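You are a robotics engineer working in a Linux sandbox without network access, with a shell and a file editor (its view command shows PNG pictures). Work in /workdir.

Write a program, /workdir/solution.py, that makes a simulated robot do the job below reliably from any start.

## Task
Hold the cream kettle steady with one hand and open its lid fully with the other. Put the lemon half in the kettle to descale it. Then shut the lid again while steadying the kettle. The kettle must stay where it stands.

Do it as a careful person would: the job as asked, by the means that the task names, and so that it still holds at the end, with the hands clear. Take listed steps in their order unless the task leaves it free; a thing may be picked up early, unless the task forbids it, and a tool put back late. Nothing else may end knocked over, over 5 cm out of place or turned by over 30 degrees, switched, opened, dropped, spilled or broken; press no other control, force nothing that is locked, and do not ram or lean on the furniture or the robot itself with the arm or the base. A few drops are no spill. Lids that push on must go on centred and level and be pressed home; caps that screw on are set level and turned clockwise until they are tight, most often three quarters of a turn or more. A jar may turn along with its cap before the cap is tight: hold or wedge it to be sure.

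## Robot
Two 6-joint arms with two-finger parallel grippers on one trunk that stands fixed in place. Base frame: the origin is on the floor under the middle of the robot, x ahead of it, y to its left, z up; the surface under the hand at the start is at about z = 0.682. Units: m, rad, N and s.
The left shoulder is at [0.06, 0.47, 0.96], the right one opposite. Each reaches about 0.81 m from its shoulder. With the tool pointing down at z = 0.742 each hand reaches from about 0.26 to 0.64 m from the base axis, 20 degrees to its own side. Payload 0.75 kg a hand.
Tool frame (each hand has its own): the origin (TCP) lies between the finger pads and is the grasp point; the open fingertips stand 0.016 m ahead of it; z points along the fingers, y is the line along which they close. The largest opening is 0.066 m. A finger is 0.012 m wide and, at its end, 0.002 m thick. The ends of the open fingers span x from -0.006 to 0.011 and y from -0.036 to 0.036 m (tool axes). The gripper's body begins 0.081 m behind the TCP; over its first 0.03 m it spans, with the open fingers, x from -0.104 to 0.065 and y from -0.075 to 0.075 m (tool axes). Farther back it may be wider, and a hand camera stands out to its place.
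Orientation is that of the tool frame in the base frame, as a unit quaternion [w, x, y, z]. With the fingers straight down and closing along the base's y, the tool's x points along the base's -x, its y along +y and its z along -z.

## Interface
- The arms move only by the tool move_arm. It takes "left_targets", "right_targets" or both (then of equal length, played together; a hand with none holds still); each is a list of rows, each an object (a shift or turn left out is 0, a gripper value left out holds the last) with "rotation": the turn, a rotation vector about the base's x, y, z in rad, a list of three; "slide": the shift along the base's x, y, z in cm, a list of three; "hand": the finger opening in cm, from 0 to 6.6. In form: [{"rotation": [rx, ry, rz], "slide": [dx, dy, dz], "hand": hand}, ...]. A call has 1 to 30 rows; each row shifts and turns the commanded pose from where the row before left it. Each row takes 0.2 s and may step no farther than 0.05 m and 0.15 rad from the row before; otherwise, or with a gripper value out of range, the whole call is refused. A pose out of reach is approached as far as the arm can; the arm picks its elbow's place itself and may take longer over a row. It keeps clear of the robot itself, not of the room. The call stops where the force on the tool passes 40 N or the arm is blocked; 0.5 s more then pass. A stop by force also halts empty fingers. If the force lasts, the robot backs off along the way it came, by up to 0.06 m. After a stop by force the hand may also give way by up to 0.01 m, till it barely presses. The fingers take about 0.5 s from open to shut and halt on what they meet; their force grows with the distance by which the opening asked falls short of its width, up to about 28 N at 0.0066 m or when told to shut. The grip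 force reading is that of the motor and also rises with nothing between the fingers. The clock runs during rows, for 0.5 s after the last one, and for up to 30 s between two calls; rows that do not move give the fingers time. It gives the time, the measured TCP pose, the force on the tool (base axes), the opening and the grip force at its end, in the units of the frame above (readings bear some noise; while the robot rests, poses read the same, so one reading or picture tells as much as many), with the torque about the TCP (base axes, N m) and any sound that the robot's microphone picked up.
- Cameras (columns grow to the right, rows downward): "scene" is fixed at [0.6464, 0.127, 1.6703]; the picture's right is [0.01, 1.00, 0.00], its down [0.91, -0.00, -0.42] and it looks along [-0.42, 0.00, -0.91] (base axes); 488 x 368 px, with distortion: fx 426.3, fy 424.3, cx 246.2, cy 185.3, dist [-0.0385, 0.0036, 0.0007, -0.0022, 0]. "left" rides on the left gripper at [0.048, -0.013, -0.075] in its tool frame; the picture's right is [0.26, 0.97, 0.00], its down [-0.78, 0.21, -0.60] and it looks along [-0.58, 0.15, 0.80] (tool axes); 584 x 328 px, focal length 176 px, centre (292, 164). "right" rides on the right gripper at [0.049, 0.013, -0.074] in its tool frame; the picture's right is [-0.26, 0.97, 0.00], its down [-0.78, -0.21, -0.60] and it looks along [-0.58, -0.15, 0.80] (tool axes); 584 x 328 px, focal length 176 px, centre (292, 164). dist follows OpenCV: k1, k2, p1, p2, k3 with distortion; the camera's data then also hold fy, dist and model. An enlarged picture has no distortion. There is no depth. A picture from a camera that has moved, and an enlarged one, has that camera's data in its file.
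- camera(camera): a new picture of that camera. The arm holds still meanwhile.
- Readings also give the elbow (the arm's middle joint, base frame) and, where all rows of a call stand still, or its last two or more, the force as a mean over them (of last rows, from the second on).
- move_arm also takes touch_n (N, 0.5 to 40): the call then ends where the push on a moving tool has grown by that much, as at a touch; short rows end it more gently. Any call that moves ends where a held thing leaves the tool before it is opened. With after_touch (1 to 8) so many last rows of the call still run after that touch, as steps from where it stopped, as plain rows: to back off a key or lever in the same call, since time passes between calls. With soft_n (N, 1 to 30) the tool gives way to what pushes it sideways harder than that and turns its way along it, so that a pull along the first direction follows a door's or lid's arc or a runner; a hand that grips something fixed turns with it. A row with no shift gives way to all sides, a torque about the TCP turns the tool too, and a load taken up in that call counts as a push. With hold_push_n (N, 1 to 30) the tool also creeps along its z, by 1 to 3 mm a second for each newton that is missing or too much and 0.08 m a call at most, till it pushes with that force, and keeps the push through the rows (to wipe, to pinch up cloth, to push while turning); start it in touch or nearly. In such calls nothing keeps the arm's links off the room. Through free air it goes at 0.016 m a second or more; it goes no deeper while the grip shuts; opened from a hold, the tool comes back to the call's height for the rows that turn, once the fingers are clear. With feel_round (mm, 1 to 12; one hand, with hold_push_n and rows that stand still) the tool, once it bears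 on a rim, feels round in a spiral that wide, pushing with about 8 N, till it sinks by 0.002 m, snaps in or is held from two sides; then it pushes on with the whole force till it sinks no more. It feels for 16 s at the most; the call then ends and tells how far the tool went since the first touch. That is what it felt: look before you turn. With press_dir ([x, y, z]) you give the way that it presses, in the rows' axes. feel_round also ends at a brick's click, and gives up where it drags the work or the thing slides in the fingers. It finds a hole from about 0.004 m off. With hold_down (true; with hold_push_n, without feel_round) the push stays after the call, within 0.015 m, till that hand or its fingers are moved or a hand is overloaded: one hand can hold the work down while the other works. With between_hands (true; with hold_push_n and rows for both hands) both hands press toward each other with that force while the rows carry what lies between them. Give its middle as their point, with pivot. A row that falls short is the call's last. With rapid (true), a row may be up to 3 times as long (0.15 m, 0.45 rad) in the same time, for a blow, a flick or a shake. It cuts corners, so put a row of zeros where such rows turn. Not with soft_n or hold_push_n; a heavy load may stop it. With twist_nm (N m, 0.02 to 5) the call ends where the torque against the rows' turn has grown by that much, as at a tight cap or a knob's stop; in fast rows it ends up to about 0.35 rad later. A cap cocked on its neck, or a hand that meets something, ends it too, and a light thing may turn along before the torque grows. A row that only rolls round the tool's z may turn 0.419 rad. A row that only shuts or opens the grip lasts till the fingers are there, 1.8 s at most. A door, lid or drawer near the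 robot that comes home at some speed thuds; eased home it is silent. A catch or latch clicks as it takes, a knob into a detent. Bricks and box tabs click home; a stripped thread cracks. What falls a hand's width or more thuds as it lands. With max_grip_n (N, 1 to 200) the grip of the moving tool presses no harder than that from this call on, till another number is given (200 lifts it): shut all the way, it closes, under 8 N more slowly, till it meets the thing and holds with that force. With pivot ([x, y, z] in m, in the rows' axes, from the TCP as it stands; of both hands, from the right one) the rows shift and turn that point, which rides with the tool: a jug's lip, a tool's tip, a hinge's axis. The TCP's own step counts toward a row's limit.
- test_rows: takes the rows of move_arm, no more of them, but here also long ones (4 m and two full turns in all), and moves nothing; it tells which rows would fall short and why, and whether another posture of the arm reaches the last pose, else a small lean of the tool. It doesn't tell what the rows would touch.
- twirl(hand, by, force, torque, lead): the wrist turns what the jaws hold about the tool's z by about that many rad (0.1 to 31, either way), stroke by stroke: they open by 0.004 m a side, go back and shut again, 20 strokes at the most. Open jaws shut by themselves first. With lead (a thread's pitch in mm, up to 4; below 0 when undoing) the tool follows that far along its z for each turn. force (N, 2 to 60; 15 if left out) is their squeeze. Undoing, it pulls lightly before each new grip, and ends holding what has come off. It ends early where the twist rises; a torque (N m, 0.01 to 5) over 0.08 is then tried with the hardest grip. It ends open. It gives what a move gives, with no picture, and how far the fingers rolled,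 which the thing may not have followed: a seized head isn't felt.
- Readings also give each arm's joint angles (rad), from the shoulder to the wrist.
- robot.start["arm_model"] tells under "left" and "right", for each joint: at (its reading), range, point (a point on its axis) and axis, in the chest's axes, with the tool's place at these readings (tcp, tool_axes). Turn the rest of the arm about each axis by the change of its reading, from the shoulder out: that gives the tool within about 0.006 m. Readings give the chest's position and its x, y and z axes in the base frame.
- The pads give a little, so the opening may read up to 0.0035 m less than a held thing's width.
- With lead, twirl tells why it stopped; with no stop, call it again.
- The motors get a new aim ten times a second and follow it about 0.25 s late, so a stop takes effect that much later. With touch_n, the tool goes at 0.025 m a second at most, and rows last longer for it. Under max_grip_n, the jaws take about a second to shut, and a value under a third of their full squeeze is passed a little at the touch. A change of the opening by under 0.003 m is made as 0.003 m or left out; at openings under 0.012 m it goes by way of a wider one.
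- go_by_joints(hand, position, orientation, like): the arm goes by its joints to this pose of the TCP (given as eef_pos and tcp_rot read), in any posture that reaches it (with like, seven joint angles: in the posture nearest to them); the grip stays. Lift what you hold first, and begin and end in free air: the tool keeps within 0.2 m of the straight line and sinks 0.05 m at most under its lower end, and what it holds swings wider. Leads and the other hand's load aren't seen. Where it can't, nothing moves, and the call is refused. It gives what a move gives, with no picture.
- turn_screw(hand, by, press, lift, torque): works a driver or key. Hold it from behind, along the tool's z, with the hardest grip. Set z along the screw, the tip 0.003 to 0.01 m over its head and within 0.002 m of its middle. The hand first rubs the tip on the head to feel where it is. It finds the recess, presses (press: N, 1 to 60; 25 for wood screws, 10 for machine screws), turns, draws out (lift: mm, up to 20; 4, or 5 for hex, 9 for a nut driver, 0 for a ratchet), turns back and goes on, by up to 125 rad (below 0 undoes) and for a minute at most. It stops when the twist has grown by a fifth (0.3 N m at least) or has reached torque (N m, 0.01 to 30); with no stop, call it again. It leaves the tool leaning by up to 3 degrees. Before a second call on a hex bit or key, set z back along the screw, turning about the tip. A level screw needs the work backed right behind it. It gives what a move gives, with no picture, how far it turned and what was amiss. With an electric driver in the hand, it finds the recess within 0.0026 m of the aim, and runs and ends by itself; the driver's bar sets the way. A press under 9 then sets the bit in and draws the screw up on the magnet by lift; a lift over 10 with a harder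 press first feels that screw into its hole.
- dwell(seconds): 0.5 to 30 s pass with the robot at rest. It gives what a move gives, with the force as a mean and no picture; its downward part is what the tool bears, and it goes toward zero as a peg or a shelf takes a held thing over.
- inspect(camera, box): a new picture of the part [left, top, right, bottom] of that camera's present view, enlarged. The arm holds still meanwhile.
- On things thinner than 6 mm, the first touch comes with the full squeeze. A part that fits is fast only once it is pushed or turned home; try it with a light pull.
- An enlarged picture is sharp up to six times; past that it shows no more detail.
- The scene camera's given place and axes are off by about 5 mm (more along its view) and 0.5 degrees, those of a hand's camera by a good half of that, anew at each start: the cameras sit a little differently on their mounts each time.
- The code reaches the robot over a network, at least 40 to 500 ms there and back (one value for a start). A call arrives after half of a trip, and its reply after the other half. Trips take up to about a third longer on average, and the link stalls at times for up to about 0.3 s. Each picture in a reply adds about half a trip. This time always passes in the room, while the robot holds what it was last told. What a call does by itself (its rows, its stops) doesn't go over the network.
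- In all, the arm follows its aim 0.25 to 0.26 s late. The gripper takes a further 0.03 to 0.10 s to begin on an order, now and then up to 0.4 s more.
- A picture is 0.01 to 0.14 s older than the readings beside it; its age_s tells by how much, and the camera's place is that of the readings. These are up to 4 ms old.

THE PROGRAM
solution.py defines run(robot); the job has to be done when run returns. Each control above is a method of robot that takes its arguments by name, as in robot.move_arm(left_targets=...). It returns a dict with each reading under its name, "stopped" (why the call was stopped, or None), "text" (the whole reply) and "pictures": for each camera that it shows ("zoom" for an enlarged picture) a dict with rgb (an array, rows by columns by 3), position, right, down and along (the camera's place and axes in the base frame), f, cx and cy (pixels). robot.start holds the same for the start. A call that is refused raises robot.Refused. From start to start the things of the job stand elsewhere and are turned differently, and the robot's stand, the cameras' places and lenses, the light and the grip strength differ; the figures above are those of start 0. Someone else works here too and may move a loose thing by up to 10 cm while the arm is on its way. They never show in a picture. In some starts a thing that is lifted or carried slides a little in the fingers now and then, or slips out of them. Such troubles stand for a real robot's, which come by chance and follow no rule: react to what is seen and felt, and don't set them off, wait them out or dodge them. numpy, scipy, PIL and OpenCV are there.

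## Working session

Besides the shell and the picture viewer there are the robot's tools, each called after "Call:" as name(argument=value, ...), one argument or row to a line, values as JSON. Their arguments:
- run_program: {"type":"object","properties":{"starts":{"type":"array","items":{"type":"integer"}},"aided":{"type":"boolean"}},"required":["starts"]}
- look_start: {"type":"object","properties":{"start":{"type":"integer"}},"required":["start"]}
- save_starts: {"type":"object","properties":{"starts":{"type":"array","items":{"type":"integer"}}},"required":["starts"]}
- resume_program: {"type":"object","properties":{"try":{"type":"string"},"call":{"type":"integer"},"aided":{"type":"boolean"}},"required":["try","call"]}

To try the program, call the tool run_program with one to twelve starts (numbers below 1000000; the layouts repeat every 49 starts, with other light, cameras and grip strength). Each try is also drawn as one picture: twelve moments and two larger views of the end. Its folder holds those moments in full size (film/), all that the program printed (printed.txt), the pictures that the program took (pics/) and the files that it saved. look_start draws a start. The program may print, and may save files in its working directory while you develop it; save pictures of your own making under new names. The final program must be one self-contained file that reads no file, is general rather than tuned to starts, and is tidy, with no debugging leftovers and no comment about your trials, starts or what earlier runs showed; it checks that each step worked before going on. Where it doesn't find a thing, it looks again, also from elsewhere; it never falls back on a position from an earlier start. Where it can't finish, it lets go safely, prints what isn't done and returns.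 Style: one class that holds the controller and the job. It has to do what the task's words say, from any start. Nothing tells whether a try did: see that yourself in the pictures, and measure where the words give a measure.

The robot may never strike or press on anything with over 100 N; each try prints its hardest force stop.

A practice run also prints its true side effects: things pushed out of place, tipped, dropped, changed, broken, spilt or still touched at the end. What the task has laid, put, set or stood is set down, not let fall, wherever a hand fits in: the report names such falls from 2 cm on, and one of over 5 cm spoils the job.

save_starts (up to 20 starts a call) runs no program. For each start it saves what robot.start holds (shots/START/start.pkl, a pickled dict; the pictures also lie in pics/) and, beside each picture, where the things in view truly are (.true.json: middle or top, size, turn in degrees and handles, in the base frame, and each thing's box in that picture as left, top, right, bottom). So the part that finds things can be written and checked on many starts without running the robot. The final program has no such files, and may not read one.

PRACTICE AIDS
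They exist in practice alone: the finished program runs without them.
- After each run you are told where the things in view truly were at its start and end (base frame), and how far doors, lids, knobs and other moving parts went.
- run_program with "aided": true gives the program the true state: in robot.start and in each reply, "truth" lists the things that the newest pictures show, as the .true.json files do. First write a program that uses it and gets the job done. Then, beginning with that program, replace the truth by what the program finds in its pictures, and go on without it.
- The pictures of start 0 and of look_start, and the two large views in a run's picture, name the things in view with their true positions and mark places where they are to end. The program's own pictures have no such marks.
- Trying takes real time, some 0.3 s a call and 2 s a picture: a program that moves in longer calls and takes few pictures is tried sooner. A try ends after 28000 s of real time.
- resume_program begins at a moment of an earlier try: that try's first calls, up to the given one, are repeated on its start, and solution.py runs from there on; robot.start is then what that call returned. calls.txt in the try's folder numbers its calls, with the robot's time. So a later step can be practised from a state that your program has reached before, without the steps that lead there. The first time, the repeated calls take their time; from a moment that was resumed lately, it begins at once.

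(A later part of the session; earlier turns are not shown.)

```bash
cd /workdir && ls && wc -l src/*.py && cat dev/x_spout.py && cat build.sh
```

```text
build.sh
dev
log.txt
pics
runs
shots
solution.py
src
src_019
src_023
start0
  244 src/a_geometry.py
  341 src/b_planner.py
  359 src/c_vision.py
  641 src/d_job.py
   73 src/e_debug.py
 1658 total

def spout_pose(grip):
    turn = tool_turn(grip["azimuth"], grip["elevation"], grip["flip"], X)
    return backed(np.stack(np.broadcast_arrays(grip["x"], 0.0, 0.179), -1) - PAD_MIDDLE * turn[..., 0], turn, grip["shy"])

def spout_plans(hand, kettle):
    grips = candidates(azimuth=np.radians([96, 102, 108, 252, 258, 264]), elevation=np.radians([0]), flip=[1, -1], x=[-0.077], shy=[0.008])
    pose = spout_pose(grips)
    track = backed(*pose, np.r_[STANDOFF, 0.04, 0.0])
    return rank(hand, grips, to_base(kettle, *joined(track)), 0.046, 0.0, kettle, (grips["elevation"] / 0.15) ** 2, BALLS < 10)

class Exp(Debug):
    def find_kettle(s):
        s.search(search_kettle); s.lid_is_open(); s.assume_lid(0.0); k = s.mean[KETTLE]
        pitch = np.radians(46 if k[2] % (2 * np.pi) < 6.01 else 54 if k[0] > 0.52 else 38)
        best = (np.inf,)
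        K = knob_plans("left", k, UNLATCHED)
        import sys
        old = rank.__defaults__; rank.__defaults__ = (False, 5000)
        F = [p for p in fork_plans("left", k) if abs(p.grip["pitch"] - pitch) < 0.01][:400]; rank.__defaults__ = old
        for p in spout_plans("right", k):
            b = p.balls[-1].copy(); b[:14] = b[-1]
            kp, c1 = best_beside(K, b); fp, c2 = best_beside(F, b)
            if p.cost + c1 + c2 < best[0]: best = (p.cost + c1 + c2, p, kp, fp)
        s.plan = SimpleNamespace(hold=best[1], knob=best[2], fork=best[3])
        s.log('cost', best[0], 'room', room_between(best[3].balls, best[1].balls[-1]).min(1) * 1e3, room_between(best[2].balls, best[1].balls[-1]).min(1) * 1e3)
    def hold_kettle(s):
        p = s.plan.hold; h = p.hand
        if h in s.gripped_at: return
        s.approach_kettle(p, spout_pose(p.grip), 0.048, (0.035, 0.012, 0.0)); s.truth('before')
        s.set_gap(h, 0.0, 8.0); s.gripped_at[h] = s.joints[h]
        s.log('PINCH gap', s.gap[h], 'tcp', np.round(in_kettle_axes(s.mean, s.tool(h)[0]) * 1e3, 1)); s.truth()
        s.steady(0.0); s.view(h); s.adopt(NOTHING)
    def steady(s, pull):
        s.lean(s.plan.hold.hand, [0.0, 0.0, -4.0 - 0.9 * pull])
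        s.log('tcp', np.round(in_kettle_axes(s.mean, s.tool(s.plan.hold.hand)[0]) * 1e3, 1))
    def run(s):
        s.survey(); s.open_lid(); s.shut_lid(); s.clear()
def run(robot):
    d = Exp(robot); d.run()
#!/bin/bash
cd /workdir
cat src/a_geometry.py src/b_planner.py src/c_vision.py src/d_job.py > solution.py
[ "$1" = final ] || cat src/e_debug.py >> solution.py
python -c "import solution"
```

```bash
cd /workdir && cat src/a_geometry.py
```

```text
"""Steady a kettle, open its lid, put a lemon half in it and shut the lid again.

One hand holds the kettle's handle. The other swings the lid by its knob or, where it cannot reach
behind the open lid, frees the catch by the knob and lifts the lid from below with one finger.
Outline models matched to the pictures give the places of the things and the errors of the arms.

Kettle axes: the origin is on the counter under the middle of the body, x points to the handle,
y runs along the hinge and z is up. Units are m, rad and N.
"""
from types import SimpleNamespace

import cv2
import numpy as np
from scipy.spatial.distance import cdist
from scipy.spatial.transform import Rotation

# ---------------------------------------------------------------- the robot

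HANDS = ("left", "right")
OTHER = {"left": "right", "right": "left"}
SIDE = {"left": 1.0, "right": -1.0}
SHOULDER = {hand: np.array([0.06, 0.47 * SIDE[hand], 0.96]) for hand in HANDS}
UPPER_ARM = np.array([0.06, 0.0, 0.3])
FOREARM, TOOL = 0.3, 0.2
JOINT_LOW = np.array([-3.054, -1.815, 0.035, -3.054, -1.833, -3.054])
JOINT_HIGH = np.array([3.054, 1.222, 3.107, 3.054, 2.199, 3.054])
STIFFNESS = np.array([110.0, 145.0, 200.0, 40.0, 40.0, 10.0])  # N m / rad
WIDE = 0.066
FINGERTIP, PAD_MIDDLE = 0.015, 0.0025  # along the tool's z and x
COUNTER = 0.682
CLUTTER_TOP, CLUTTER_BACK = 0.79, 0.72  # the arms keep above and in front of the other things
BOARD_FRONT, BOARD_TOP = 0.18, 0.833  # the board that carries the arms
X, Y, Z = np.eye(3)

# Balls that fill a finger from its tip back, as x, y beyond the pad, z and radius in tool axes.
FINGER_BALLS = np.array(
    [[0.001, 0.002, 0.011, 0.005]]
    + [[side * x, y, z, radius] for x, y, z, radius in (
        (0.006, 0.004, 0.0, 0.005), (0.010, 0.007, -0.015, 0.007),
        (0.013, 0.011, -0.032, 0.011), (0.016, 0.015, -0.055, 0.017)) for side in (1, -1)])
PALM_BALLS = np.array(
    [[x, y, -0.089, 0.021] for x in (-0.014, 0.014) for y in (-0.06, -0.03, 0.0, 0.03, 0.06)]
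    + [[0.05, y, -0.086, 0.021] for y in (-0.014, 0.014)]
    + [[-0.008, y, -0.12, 0.035] for y in (-0.015, 0.015)]
    + [[x, y, z, 0.017] for x, z in ((-0.091, -0.104), (-0.075, -0.118)) for y in (-0.0105, 0.0105)]
    + [[-0.055, 0.0, -0.115, 0.025], [0.0, 0.0, -0.16, 0.04]])
BALL_RADII = np.r_[np.repeat(FINGER_BALLS[:, 3], 2), PALM_BALLS[:, 3], np.full(9, 0.047)]
BALLS = np.arange(len(BALL_RADII))  # the fingers' come first, in pairs from the tips back

# ---------------------------------------------------------------- the things

BODY_HEIGHTS = np.array([0.0134, 0.05, 0.11, 0.1915])
BODY_RADII = np.array([0.0775, 0.0769, 0.0664, 0.0598])
RIM_RADIUS, RIM_TOP = 0.0576, 0.196
LID_RADIUS, LID_FRONT, LID_BOTTOM, LID_TOP = 0.0584, -0.047, 0.1925, 0.204
HINGE = np.array([0.0615, 0.0, 0.199])
KNOB, KNOB_RADIUS = np.array([-0.0135, 0.0, 0.2225]), 0.0118
SPOUT = np.array([-0.064, 0.0, 0.183])
SWITCH = np.array([0.05, -0.087, 0.022])
HANDLE_RADIUS = 0.0108
HANDLE_KNOTS = np.array([[0.055, 0.1758], [0.08, 0.1795], [0.1048, 0.1781], [0.1132, 0.173],
                         [0.1182, 0.1647], [0.122, 0.1412], [0.1251, 0.0896], [0.1211, 0.0575],
                         [0.1135, 0.0485], [0.1015, 0.0441], [0.07, 0.0394]])
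AJAR, OPEN = np.radians(2.9), np.radians(82.0)  # resting on the catch; against the stop
LEMON_RADIUS = 0.026


# ---------------------------------------------------------------- geometry

def unit(vectors):
    vectors = np.asarray(vectors, float)
    return vectors / np.maximum(np.linalg.norm(vectors, axis=-1, keepdims=True), 1e-12)


def spin(axis, angle):
    """Rotation matrices about the x, y or z axis (0, 1, 2) for an array of angles."""
    angle = np.asarray(angle, float)
    a, b = (axis + 1) % 3, (axis + 2) % 3
    turn = np.zeros(angle.shape + (3, 3))
    turn[..., axis, axis] = 1.0
    turn[..., a, a] = turn[..., b, b] = np.cos(angle)
    turn[..., b, a] = np.sin(angle)
    turn[..., a, b] = -np.sin(angle)
    return turn


def turned(turn, vectors):
    return (turn @ np.asarray(vectors, float)[..., None])[..., 0]


def turn_between(start, end):
    return Rotation.from_matrix(end @ start.T).as_rotvec()


def resample(curve, count):
    """Evenly spaced points along a polyline."""
    length = np.r_[0.0, np.cumsum(np.linalg.norm(np.diff(curve, axis=0), axis=1))]
    at = np.linspace(0.0, length[-1], count)
    return np.stack([np.interp(at, length, column) for column in curve.T], axis=1)


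HANDLE = resample(np.insert(HANDLE_KNOTS, 1, 0.0, axis=1), 46)
HANDLE_TANGENTS = unit(np.gradient(HANDLE, axis=0))


def swung(points, angle):
    """Where points of the shut lid lie when the lid is open by this angle."""
    return HINGE + turned(spin(1, angle), points - HINGE)


def cut_side_up(lemon):
    return lemon[4] > 0.5


def lemon_frame(lemon):
    """The middle of the lemon's cut side and its axes, z toward the dome.

    A lemon is given by x, y, its lean about x and y, and 1 if its cut side is up or else 0.
    """
    x, y, about_x, about_y, up = lemon
    return np.array([x, y, COUNTER + up * LEMON_RADIUS]), spin(1, about_y) @ spin(0, about_x + up * np.pi)


def tool_turn(azimuth, elevation, flip, across=Z):
    """The tool's axes when it comes from this direction and closes at right angles to `across`."""
    z = -np.stack(np.broadcast_arrays(np.cos(elevation) * np.cos(azimuth),
                                      np.cos(elevation) * np.sin(azimuth), np.sin(elevation)), -1)
    y = unit(np.cross(across, z)) * np.asarray(flip)[..., None]
    return np.stack([np.cross(y, z), y, z], axis=-1)


def grid(*axes):
    return [values.ravel() for values in np.meshgrid(*axes, indexing="ij")]


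# ---------------------------------------------------------------- kinematics

def forward(hand, joints):
    """The TCP, the tool's axes, the elbow and the wrist for joint vectors."""
    waist, shoulder, elbow, roll, pitch, twist = np.moveaxis(joints, -1, 0)
    turn = spin(2, waist) @ spin(1, shoulder)
    elbow_at = SHOULDER[hand] + turn @ UPPER_ARM
    turn = turn @ spin(1, elbow)
    wrist_at = elbow_at + FOREARM * turn[..., 2]
    turn = turn @ spin(2, roll) @ spin(1, pitch) @ spin(2, twist)
    return wrist_at + TOOL * turn[..., 2], turn, elbow_at, wrist_at


def inverse(hand, position, turn, bend):
    """Joint vectors for tool poses, the wrist bent to this side (1 or -1); NaN out of reach."""
    wrist = position - TOOL * turn[..., 2] - SHOULDER[hand]
    upper, crook = np.linalg.norm(UPPER_ARM), np.arctan2(UPPER_ARM[0], UPPER_ARM[2])
    cosine = ((wrist ** 2).sum(-1) - upper ** 2 - FOREARM ** 2) / (2 * upper * FOREARM)
    fold = np.arccos(np.where(np.abs(cosine) <= 1, cosine, np.nan))
    waist = np.arctan2(wrist[..., 1], wrist[..., 0])
    lean = (np.arctan2(np.hypot(wrist[..., 0], wrist[..., 1]), wrist[..., 2])
            - np.arctan2(FOREARM * np.sin(fold), upper + FOREARM * np.cos(fold)))
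    rest = np.swapaxes(spin(2, waist) @ spin(1, lean + fold), -1, -2) @ turn
    return np.stack([waist, lean - crook, fold + crook,
                     np.arctan2(bend * rest[..., 1, 2], bend * rest[..., 0, 2]),
                     bend * np.arccos(np.clip(rest[..., 2, 2], -1, 1)),
                     np.arctan2(bend * rest[..., 2, 1], -bend * rest[..., 2, 0])], axis=-1)


def jacobian(hand, joints):
    """How the TCP moves with each joint."""
    moved = forward(hand, joints + 1e-6 * np.eye(6))[0]
    return (moved - forward(hand, joints)[0]).T / 1e-6


def lag(hand, joints):
    """How far each joint's command leads its reading: a share for the weight, and friction's either way."""
    position, turn, elbow, wrist = forward(hand, joints)
    outward = turned(spin(2, joints[0]), X)
    about_elbow = (0.8 * wrist + 0.9 * (position - 0.1 * turn[:, 2]) - 1.7 * elbow) @ outward
    about_shoulder = about_elbow + 2.7 * (elbow - SHOULDER[hand]) @ outward
    return (np.array([0.0, -0.0028 - 0.0242 * about_shoulder, 0.0015 - 0.0125 * about_elbow, 0.0, -0.0007, 0.0]),
            np.array([0.0035, 0.0098 + 0.0109 * about_shoulder, 0.0088, 0.003, 0.005, 0.003]))


def limit_room(joints):
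    return np.minimum(joints - JOINT_LOW, JOINT_HIGH - joints).min(-1)


# ---------------------------------------------------------------- clearances

def arm_balls(hand, joints, gap):
    """Centres of the balls (see BALL_RADII) that fill the gripper and the arm."""
    position, turn, elbow, wrist = forward(hand, joints)
    sides = np.tile([1.0, -1.0], len(FINGER_BALLS))[:, None]
    fingers = np.repeat(FINGER_BALLS[:, :3], 2, axis=0) * (X + Z + sides * Y)
    fingers = fingers + sides * Y * np.broadcast_to(gap, joints.shape[:-1])[..., None, None] / 2
    palm = np.broadcast_to(PALM_BALLS[:, :3], joints.shape[:-1] + (len(PALM_BALLS), 3))
    gripper = np.concatenate([fingers, palm], -2) @ np.swapaxes(turn, -1, -2) + position[..., None, :]
    links = [wrist + (elbow - wrist) * share for share in np.linspace(0.0, 1.0, 7)]
    links += [elbow + (SHOULDER[hand] - elbow) * share for share in (0.25, 0.5)]
    return np.concatenate([gripper, np.stack(links, -2)], -2)


def kettle_distance(points, lid):
    """Distance from points in kettle axes to the kettle with its lid at this angle."""
    radius, height = np.hypot(points[..., 0], points[..., 1]), points[..., 2]
    wall = np.hypot(radius - np.interp(height, BODY_HEIGHTS, BODY_RADII),
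                    np.maximum(height - RIM_TOP, 0.0))
    shut = swung(points, -np.asarray(lid))
    beside = np.maximum(np.hypot(shut[..., 0], shut[..., 1]) - LID_RADIUS, LID_FRONT - shut[..., 0])
    beyond = np.maximum(shut[..., 2] - LID_TOP, LID_BOTTOM - shut[..., 2])
    disc = np.hypot(np.maximum(beside, 0.0), np.maximum(beyond, 0.0))
    handle = cdist(points.reshape(-1, 3), HANDLE[::2]).min(1).reshape(radius.shape) - HANDLE_RADIUS
    return np.min([wall, disc, handle, np.linalg.norm(shut - KNOB, axis=-1) - KNOB_RADIUS,
                   np.linalg.norm(points - SPOUT, axis=-1) - 0.014,
                   np.linalg.norm(points - SWITCH, axis=-1) - 0.045], axis=0)


def room_distance(points):
    """Distance to the counter, the robot's board and the space left to the other things."""
    x, y, z = np.moveaxis(points, -1, 0)
    board = np.hypot(np.maximum(x - BOARD_FRONT, 0.0), np.maximum(z - BOARD_TOP, 0.0))
    outside = np.maximum(np.minimum(0.17 - y, 0.63 - x), 0.0)
    clutter = np.hypot(outside, np.maximum(z - CLUTTER_TOP, 0.0))
    return np.min([z - COUNTER, board, clutter, CLUTTER_BACK - x], axis=0)


def in_kettle_axes(kettle, points):
    """Points of the base frame in the axes of a kettle given by its x, y and yaw."""
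    return (points - [kettle[0], kettle[1], COUNTER]) @ spin(2, kettle[2])


def clearance(balls, kettle, lid):
    """The room between each of an arm's balls and the kettle or the furniture."""
    from_kettle = kettle_distance(in_kettle_axes(kettle, balls), np.asarray(lid)[..., None])
    return np.minimum(from_kettle, room_distance(balls)) - BALL_RADII


def room_between(balls, others):
    """The room between each of an arm's balls and the other arm's."""
    gaps = (cdist(balls.reshape(-1, 3), others) - BALL_RADII).min(1)
    return gaps.reshape(balls.shape[:-1]) - BALL_RADII


def shortfall(value, wanted, scale):
    return (np.maximum(wanted - value, 0.0) / scale) ** 2
```

```bash
cd /workdir && cat src/b_planner.py
```

```text
# ---------------------------------------------------------------- grips

STANDOFF = 0.09
HANDLE_GAP, KNOB_GAP, DROP_GAP = 0.044, 0.048, 0.06
UNLATCHED = 0.2
SLOT = np.array([-0.0495, 0.0, 0.1985])  # between the rim and the lid's front edge, behind the spout
FORK_AXES = np.stack([Y, Z, X], 1)  # level, pointing at the handle, one finger above the other
FORK_LIDS = np.radians([-2.0, 0.0, 12.0, 24.0, 35.0, 46.0, 65.0, 83.0])
FORK_TURNS = [0.0, 0.0, 0.08, 0.25, 0.4, 0.55, 0.85, 1.0]  # shares of the way from the first pose to the last
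FORK_DEPTHS = [0.0, 0.16, 0.2, 0.28, 0.55, 1.0, 1.0, 1.0]
FIRST_LEVER = 0.097  # from the hinge to the fingertip when it has just got under the lid
SHIFT_WAY = np.array([0.0, 0.33, 0.67, 1.0, 1.0, 1.0, 1.0, 1.0, 1.0, 1.0])  # shares of the way and of the roll
SHIFT_ROLL = np.array([0.0, 0.0, 0.0, 0.0, 0.0, 0.25, 0.5, 0.75, 1.0, 1.0])
SHIFT_LIFT = np.r_[np.full(9, 0.012), 0.0]
SHIFT_ROLL_LIFT = np.array([0.0, 0.0, 0.0, 0.0, 0.008, 0.028, 0.03, 0.028, 0.024, LEMON_RADIUS])
ROLLS, ROCKS = 0.03, 0.05  # how far a lemon set on its edge rolls: to its rest, and at the most
HOLD_BONUS = 2.0  # in the planner's costs, for leaving the hand on the handle


def to_base(kettle, position, turn):
    """Poses in kettle axes as poses in the base frame."""
    yaw = spin(2, kettle[2])
    return position @ yaw.T + [kettle[0], kettle[1], COUNTER], yaw @ turn


def backed(position, turn, distance):
    return position - np.asarray(distance)[..., None] * turn[..., 2], turn


def raised(position, turn, height):
    return position + height * Z, turn


def handle_pose(grip):
    turn = tool_turn(grip["azimuth"], grip["elevation"], grip["flip"], HANDLE_TANGENTS[grip["at"]])
    return backed(HANDLE[grip["at"]], turn @ spin(2, grip["roll"]), grip["shy"])


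def knob_pose(grip, lid):
    """The tool on the knob; it turns with the lid by the share `follow`, the rest slips in the pads."""
    slip = (1 - grip["follow"]) * grip["sweep"] / 2
    normal = turned(spin(1, slip), Z)
    turn = spin(1, grip["follow"] * lid) @ tool_turn(grip["azimuth"], grip["elevation"], grip["flip"], normal)
    return backed(swung(KNOB - 0.002 * Z, lid) - PAD_MIDDLE * turn[..., 0], turn, 0.005)


def fork_pose(grip, lid, gap=WIDE, tip=None):
    """The tool with its lower fingertip under the lid at this angle, or at the point `tip`."""
    share, depth = np.interp(lid, FORK_LIDS, FORK_TURNS), np.interp(lid, FORK_LIDS, FORK_DEPTHS)
    turn = (spin(1, grip["pitch"] + share * (grip["last_pitch"] - grip["pitch"]))
            @ spin(2, grip["skew"] + share * grip["veer"]) @ spin(0, share * grip["roll"]) @ FORK_AXES)
    if tip is None:
        lever = FIRST_LEVER + depth * (grip["lever"] - FIRST_LEVER)
        tip = swung(np.stack(np.broadcast_arrays(HINGE[0] - lever, 0.0, LID_BOTTOM), -1), lid)
    tip = tip + (0.01 * np.sin(grip["skew"]) * (1 - depth) + grip["aside"] * depth)[..., None] * Y
    lower = turned(turn, FINGERTIP * Z - np.asarray(gap)[..., None] / 2 * Y)
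    turn = turn @ spin(2, (1 - grip["flip"]) * np.pi / 2)
    return tip - lower - PAD_MIDDLE * turn[..., 0], turn


def lemon_pose(grip, lemon):
    """The tool round the lemon's rim, which lies on the counter or, with the cut side up, above it."""
    turn = tool_turn(grip["azimuth"], grip["elevation"], grip["flip"])
    middle = lemon_frame(lemon)[0]
    if cut_side_up(lemon):
        position = middle + 0.003 * turn[..., 2]
    else:
        tip = middle + (0.002 + 0.005 * np.cos(grip["elevation"]))[..., None] * Z
        position = tip + 0.009 * turn[..., 2] * (X + Y) - FINGERTIP * turn[..., 2]
    return position - PAD_MIDDLE * turn[..., 0], turn


def shift_poses(grip, lemon):
    """The tool as it moves the lemon low over the counter and, if the grip says so, rolls it onto its edge."""
    position, turn = lemon_pose(grip, lemon)
    start = lemon_frame(lemon)[0]
    held = turned(np.swapaxes(turn, -1, -2), position - start)
    rolling = grip["roll"] != 0
    centre = np.stack([start[0] + SHIFT_WAY * (grip["x"] - start[0]), start[1] + SHIFT_WAY * (grip["y"] - start[1]),
                       start[2] + SHIFT_LIFT + rolling * SHIFT_ROLL_LIFT], -1)
    turn = (tool_turn(grip["azimuth"], grip["elevation"] - SHIFT_ROLL * grip["dip"], grip["flip"])
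            @ spin(2, SHIFT_ROLL * grip["roll"]))
    return centre + turned(turn, held), turn


def drop_pose(grip, lowered=True):
    """The tool with the lemon in the kettle's mouth or, before it is lowered, clear above the rim."""
    turn = tool_turn(grip["azimuth"], grip["elevation"], grip["flip"]) @ spin(2, grip["roll"])
    height = RIM_TOP + (grip["height"] if lowered else 0.042)
    return backed(np.stack(np.broadcast_arrays(-grip["ahead"], 0.0, height), -1), turn, grip["shy"])


# ---------------------------------------------------------------- planning

def candidates(**axes):
    """Every combination of these values, as columns that broadcast along a track."""
    return {name: values[:, None] for name, values in zip(axes, grid(*axes.values()))}


def only(grips, wanted):
    return {name: column[wanted.ravel()] for name, column in grips.items()}


def around(step):
    return np.radians(np.arange(0.0, 360.0, step))


def joined(*poses):
    """Poses of all candidates, one after the other along the track."""
    shapes = [np.broadcast_shapes(position.shape[:-1], turn.shape[:-2]) for position, turn in poses]
    return (np.concatenate([np.broadcast_to(p, s + (3,)) for (p, _), s in zip(poses, shapes)], 1),
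            np.concatenate([np.broadcast_to(t, s + (3, 3)) for (_, t), s in zip(poses, shapes)], 1))


def rank(hand, grips, track, gaps, lids, kettle, dislike, touching=False, keep=300):
    """The grips whose track the arm can follow with all but the touching balls clear, best first."""
    stretch = np.linalg.norm(track[0] - TOOL * track[1][..., 2] - SHOULDER[hand], axis=-1).max(1)
    near = np.flatnonzero(stretch < 0.596)
    joints = np.concatenate([inverse(hand, track[0][near], track[1][near], bend) for bend in (1, -1)])
    source = np.tile(near, 2)
    room, bent = limit_room(joints).min(1), np.abs(joints[..., 4]).min(1)
    smooth = np.abs(np.diff(joints, axis=1)).max((1, 2)) < 1.2
    cost = (dislike[source, 0] + shortfall(-stretch[source], -0.51, 0.03) + shortfall(room, 0.45, 0.25)
            + shortfall(-stretch[source], -0.575, 0.006) + shortfall(room, 0.12, 0.03) + shortfall(bent, 0.55, 0.18)
            + 0.03 * np.abs(joints[:, 0, [3, 5]]).sum(1))
    usable = np.flatnonzero(smooth & (room > 0.03) & (bent > 0.2))
    usable = usable[np.argsort(cost[usable])]
    gaps = np.broadcast_to(gaps, track[0].shape[:2])
    touching = np.broadcast_to(touching, (len(stretch), len(BALLS)))
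    plans = []
    while len(usable) and len(plans) < keep:
        batch, usable = usable[:1000], usable[1000:]
        balls = arm_balls(hand, joints[batch], gaps[source[batch]])
        rooms = np.where(touching[source[batch], None], 1.0, clearance(balls, kettle, lids)).min((1, 2))
        plans += [SimpleNamespace(hand=hand, cost=cost[k] + shortfall(room, 0.012, 0.007), joints=joints[k], balls=swept,
                                  grip={name: column[source[k], 0] for name, column in grips.items()})
                  for k, room, swept in zip(batch, rooms, balls) if room > 0.001]
    return sorted(plans, key=lambda plan: plan.cost)[:keep]


def handle_plans(hand, kettle):
    grips = candidates(at=[6, 8, 10, 13, 16, 19, 22], azimuth=around(7.5),
                       elevation=np.radians([0, 12, 24, 36, 48, 60]), flip=[1, -1],
                       roll=[-0.35, 0.0, 0.35], shy=[-0.003, 0.006])
    grips = only(grips, np.abs((handle_pose(grips)[1][..., 2] * HANDLE_TANGENTS[grips["at"]]).sum(-1)) < 0.8)
    pose = handle_pose(grips)
    slant = np.abs((pose[1][..., 2] * HANDLE_TANGENTS[grips["at"]]).sum(-1))
    lids = np.r_[0.0, 0.0, np.linspace(0.0, OPEN, 6)]
    track = backed(*pose, np.r_[STANDOFF, 0.04, np.zeros(6)])
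    dislike = shortfall(-slant, -0.4, 0.25) + 0.3 * (grips["flip"] < 0) + 3.0 * (grips["roll"] != 0) + 2.0 * (grips["shy"] > 0)
    gaps = np.where(lids > 0.0, 0.034, HANDLE_GAP)
    return rank(hand, grips, to_base(kettle, *joined(track)), gaps, lids, kettle, dislike, BALLS < 2, 600)


def knob_plans(hand, kettle, sweep):
    """Grips on the knob that take the lid from shut to the angle `sweep`."""
    whole = sweep == OPEN
    grips = candidates(azimuth=around(12), elevation=np.radians([17, 22, 30, 38, 46, 55, 65, 78]),
                       follow=np.linspace(0.0, 1.0, 6 if whole else 1), flip=[1, -1], sweep=[sweep])
    lids = np.linspace(0.0, sweep, 7 if whole else 2)
    swing = knob_pose(grips, lids)
    track = joined(backed(*knob_pose(grips, lids[:1]), STANDOFF), swing,
                   backed(*knob_pose(grips, lids[-1:]), STANDOFF - 0.02))
    normals = turned(spin(1, lids), Z)
    skew = np.abs((swing[1][..., 1] * normals).sum(-1)).max(1, keepdims=True)
    rise = -(swing[1][..., 2] * normals).sum(-1).max(1, keepdims=True)
    dislike = (skew / 0.25) ** 2 + shortfall(rise, 0.5, 0.2) + 100 * ((skew > 0.45) | (rise < 0.25))
    return rank(hand, grips, to_base(kettle, *track), KNOB_GAP, np.r_[0.0, lids, sweep], kettle, dislike, BALLS < 6)


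def hook_hold(grips, lids):
    """How far the upper finger reaches over the lid's edge, and the angle by which the lid can lag behind it."""
    position, turn = fork_pose(grips, lids, grips["gap"])
    tip = position + turned(turn, FINGERTIP * Z + (grips["flip"] * grips["gap"] / 2)[..., None] * Y)
    finger = swung(tip[..., None, :] - np.linspace(0.0, 0.06, 13)[:, None] * turn[..., None, :, 2], -lids[:, None])
    overlap = np.minimum(LID_RADIUS - np.hypot(finger[..., 0], finger[..., 1]), finger[..., 0] - LID_FRONT)
    angles = (finger[..., 2] - LID_TOP) / np.maximum(HINGE[0] - finger[..., 0], 0.01)
    return overlap[..., 0], np.where(overlap > 0, angles, 1.0).min(-1)


def fork_plans(hand, kettle):
    """Ways to get one finger under the lid's front edge, lift it, and later hook it with the other."""
    toward = in_kettle_axes(kettle, SHOULDER[hand])
    side = -np.sign(toward[1])
    grips = candidates(pitch=np.radians([38, 46, 54]), skew=side * np.radians([-12, 0, 12, 24, 34, 42, 50]),
                       last_pitch=np.radians([15, 30, 42, 54]), veer=side * np.radians([-12, 0, 15]),
                       roll=side * np.radians([0, 30, 60]), lever=[0.042, 0.055], aside=side * np.array([0.0, 0.018]),
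                       gap=[0.042, 0.05, 0.058, WIDE], flip=[1, -1])
    hooked = FORK_LIDS[-3:]
    overlap, play = hook_hold(grips, hooked)
    overlap, last_play = overlap.min(1, keepdims=True), play[:, :1]
    wanted = (overlap > 0.009) & (play.min(1, keepdims=True) > 0.04) & (last_play < 0.36)
    dislike = ((grips["skew"] / 0.45) ** 2 + ((grips["pitch"] - 0.8) / 0.2) ** 2 + (grips["roll"] / 1.0) ** 2
               + (grips["veer"] / 0.6) ** 2 + shortfall(overlap, 0.02, 0.007) + shortfall(-last_play, -0.25, 0.07))
    grips, dislike = only(grips, wanted), dislike[wanted][:, None]
    entry = fork_pose(grips, FORK_LIDS[:1], tip=SLOT)
    last = fork_pose(grips, FORK_LIDS[-1:])
    track = joined(backed(*entry, STANDOFF), entry, fork_pose(grips, FORK_LIDS),
                   fork_pose(grips, hooked[::-2], grips["gap"]), fork_pose(grips, hooked[-1:], grips["gap"]),
                   backed(*last, 0.04), backed(*last, STANDOFF))
    lids = np.clip(np.r_[AJAR, AJAR, FORK_LIDS, hooked[::-2], OPEN, OPEN, OPEN], AJAR, OPEN)
    gaps = np.where(np.isin(np.arange(len(lids)) - len(FORK_LIDS), [2, 3]), grips["gap"], WIDE)
    lower_finger = (BALLS < 18) & (BALLS % 2 == (grips["flip"] > 0))
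    return rank(hand, grips, to_base(kettle, *track), gaps, lids, kettle, dislike, lower_finger)


def pick_plans(hand, kettle, lemon):
    grips = candidates(azimuth=around(10), elevation=np.radians([44, 50, 57, 65, 75, 85]), flip=[1, -1])
    pose = lemon_pose(grips, lemon)
    track = joined(backed(*pose, STANDOFF), backed(*pose, 0.05), pose, raised(*pose, 0.06))
    askew = pose[1][..., 1] @ lemon_frame(lemon)[1][:, 2]
    dislike = shortfall(grips["elevation"], 1.1, 0.3) + 0.5 * (grips["flip"] < 0) + (askew / 0.25) ** 2
    return rank(hand, grips, track, WIDE, OPEN, kettle, dislike, BALLS < 6)


def drop_plans(hand, kettle):
    grips = candidates(azimuth=around(10), elevation=np.radians([15, 25, 35, 45, 57, 70]), flip=[1, -1],
                       height=[-0.014, 0.0, 0.012, 0.024, 0.034], ahead=[0.008, 0.018], shy=[0.003, 0.012],
                       roll=[-0.5, 0.0, 0.5])
    above = drop_pose(grips, False)
    track = joined(backed(*above, STANDOFF), above, drop_pose(grips))
    dislike = (((grips["height"] + 0.014) / 0.025) ** 2 + 0.5 * (grips["flip"] < 0)
               + 100 * (grips["ahead"] + grips["shy"] - 0.011) + 2 * np.abs(grips["roll"]))
    return rank(hand, grips, to_base(kettle, *track), DROP_GAP, OPEN, kettle, dislike, keep=1000)


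def cost_beside(plan, other):
    """A plan's cost while the other arm's balls are there."""
    room = np.inf if other is None else room_between(plan.balls, other).min()
    return plan.cost + shortfall(room, 0.035, 0.015) if room > 0.008 else np.inf


def best_beside(plans, other):
    best, least = None, np.inf
    for plan in plans:
        if plan.cost >= least:
            break
        cost = cost_beside(plan, other)
        if cost < least:
            best, least = plan, cost
    return best, least


def best_carry(picks, drops, other=None):
    """The cost, pick and drop that go best together: the wrist turns little between them and stays bent."""
    if not picks or not drops:
        return np.inf, None, None
    starts, ends = (np.array([plan.joints[0, 3:] for plan in plans]) for plans in (picks, drops))
    costs = np.add.outer(*([cost_beside(plan, other) for plan in plans] for plans in (picks, drops)))
    costs = np.where(np.outer(starts[:, 1], ends[:, 1]) > 0, costs + 0.4 * cdist(starts, ends), np.inf)
    pick, drop = np.unravel_index(costs.argmin(), costs.shape)
    return costs[pick, drop], picks[pick], drops[drop]


def plan_lid(kettle):
    """Which hand holds the handle and how, and how the other one works the lid."""
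    best = SimpleNamespace(cost=80.0, hold=None)
    for holder in HANDS:
        holds, opener = handle_plans(holder, kettle), OTHER[holder]
        if not holds:
            continue
        ways = ([knob_plans(opener, kettle, OPEN)], [knob_plans(opener, kettle, UNLATCHED), fork_plans(opener, kettle)])
        for hold in holds:
            for way in ways:
                cost = hold.cost + 4.0 * (len(way) - 1)
                if not all(way) or cost + sum(plans[0].cost for plans in way) >= best.cost:
                    continue
                chosen, costs = zip(*[best_beside(plans, hold.balls[-1]) for plans in way])
                if cost + sum(costs) < best.cost:
                    best = SimpleNamespace(cost=cost + sum(costs), hold=hold, knob=chosen[0],
                                           fork=chosen[1] if len(way) > 1 else None)
    return best if best.hold else None


def lemon_room(kettle, places):
    """The distance from a lemon's middle at these places of the counter to the kettle."""
    points = np.concatenate([places, np.full(places.shape[:-1] + (1,), COUNTER + LEMON_RADIUS)], -1)
    return kettle_distance(in_kettle_axes(kettle, points), OPEN)


def shift_plans(hand, kettle, lemon, corner, places, place_costs, rolling):
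    """Ways to leave the lemon, turned over or not, at one of these places and away from the counter's corner."""
    if rolling:
        tilts = dict(elevation=np.radians([44, 48, 53]), dip=np.radians([0, 8, 18]), roll=[np.pi, -np.pi])
    else:
        tilts = dict(elevation=np.radians([35, 45, 57, 70, 82]), dip=[0.0], roll=[0.0])
    grips = candidates(place=np.arange(len(places)), azimuth=around(15), flip=[1, -1], **tilts)
    heading = rolling * np.stack([np.cos(grips["azimuth"]), np.sin(grips["azimuth"])], -1)
    release = places[grips["place"]] - ROLLS * heading
    grips["x"], grips["y"] = np.moveaxis(release, -1, 0)
    way = lemon[:2] + np.linspace(0.3, 1.0, 4)[:, None] * (release - lemon[:2])
    room = lemon_room(kettle, np.concatenate([way, release + ROCKS * heading], 1)).min(1, keepdims=True)
    margin = (np.minimum(release, release + ROCKS * heading) - corner).min(-1)
    tilt = np.pi - 2 * grips["elevation"] + grips["dip"]
    length = np.linalg.norm(release - lemon[:2], axis=-1)
    dislike = (place_costs[grips["place"]] + 8 * length + shortfall(room, 0.075, 0.025)
               + shortfall(margin, 0.09, 0.025) + rolling * shortfall(tilt, 1.7, 0.2))
    wanted = (margin > 0.035) & (room > 0.038) & (tilt > 1.45 if rolling else length > 0.03)
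    grips, dislike = only(grips, wanted), dislike[wanted][:, None]
    poses = shift_poses(grips, lemon)
    first, last = lemon_pose(grips, lemon), (poses[0][:, -1:], poses[1][:, -1:])
    track = joined(backed(*first, STANDOFF), first, poses, backed(*last, STANDOFF))
    return rank(hand, grips, track, WIDE, OPEN, kettle, dislike, BALLS < 10, 30)


def plan_lemon(kettle, lemon, corner, holder, holder_balls):
    """The next move of the lemon: into the kettle, or first to a place where it lies well for that.

    Lying on its cut side, the lemon can be pinched only by the very fingertips, so it is turned over
    before it is lifted high, wherever there is room for that.
    """
    drops = {hand: drop_plans(hand, kettle) for hand in HANDS}

    def best_way_in(lying):
        picks = {hand: pick_plans(hand, kettle, lying) for hand in HANDS}
        options = [best_carry(picks[hand], drops[hand]) + (False,) for hand in HANDS]
        if holder:
            cost, pick, drop = best_carry(picks[OTHER[holder]], drops[OTHER[holder]], holder_balls)
            options.append((cost - HOLD_BONUS, pick, drop, True))
        return min(options, key=lambda option: option[0])

    pinched = not cut_side_up(lemon)
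    direct = best_way_in(lemon)
    options = [(direct[0] + 40.0 * pinched,) + direct[1:]]
    if options[0][0] > 8.0:
        places = np.stack(grid(np.arange(corner[0] + 0.05, 0.53, 0.03), np.arange(corner[1] + 0.05, 0.1, 0.03)), 1)
        places = places[lemon_room(kettle, places) > 0.048]
        costs = 6.0 + np.array([best_way_in(np.r_[place, 0.0, 0.0, 1.0])[0] for place in places])
        costs = np.minimum(costs, (costs + 12.0 + 60.0 * cdist(places, places)).min(1))
        for rolling, surcharge in [(True, 0.0), (False, 45.0)] if pinched else [(False, 0.0)]:
            if min(option[0] for option in options) < surcharge:
                break
            for hand in HANDS:
                for plan in shift_plans(hand, kettle, lemon, corner, places, costs + surcharge, rolling):
                    options.append((plan.cost, plan, None, False))
                    if holder == OTHER[hand]:
                        options.append((cost_beside(plan, holder_balls) - HOLD_BONUS, plan, None, True))
    cost, pick, drop, holding = min(options, key=lambda option: option[0])
    return SimpleNamespace(pick=pick, drop=drop, holding=holding) if np.isfinite(cost) else None
```

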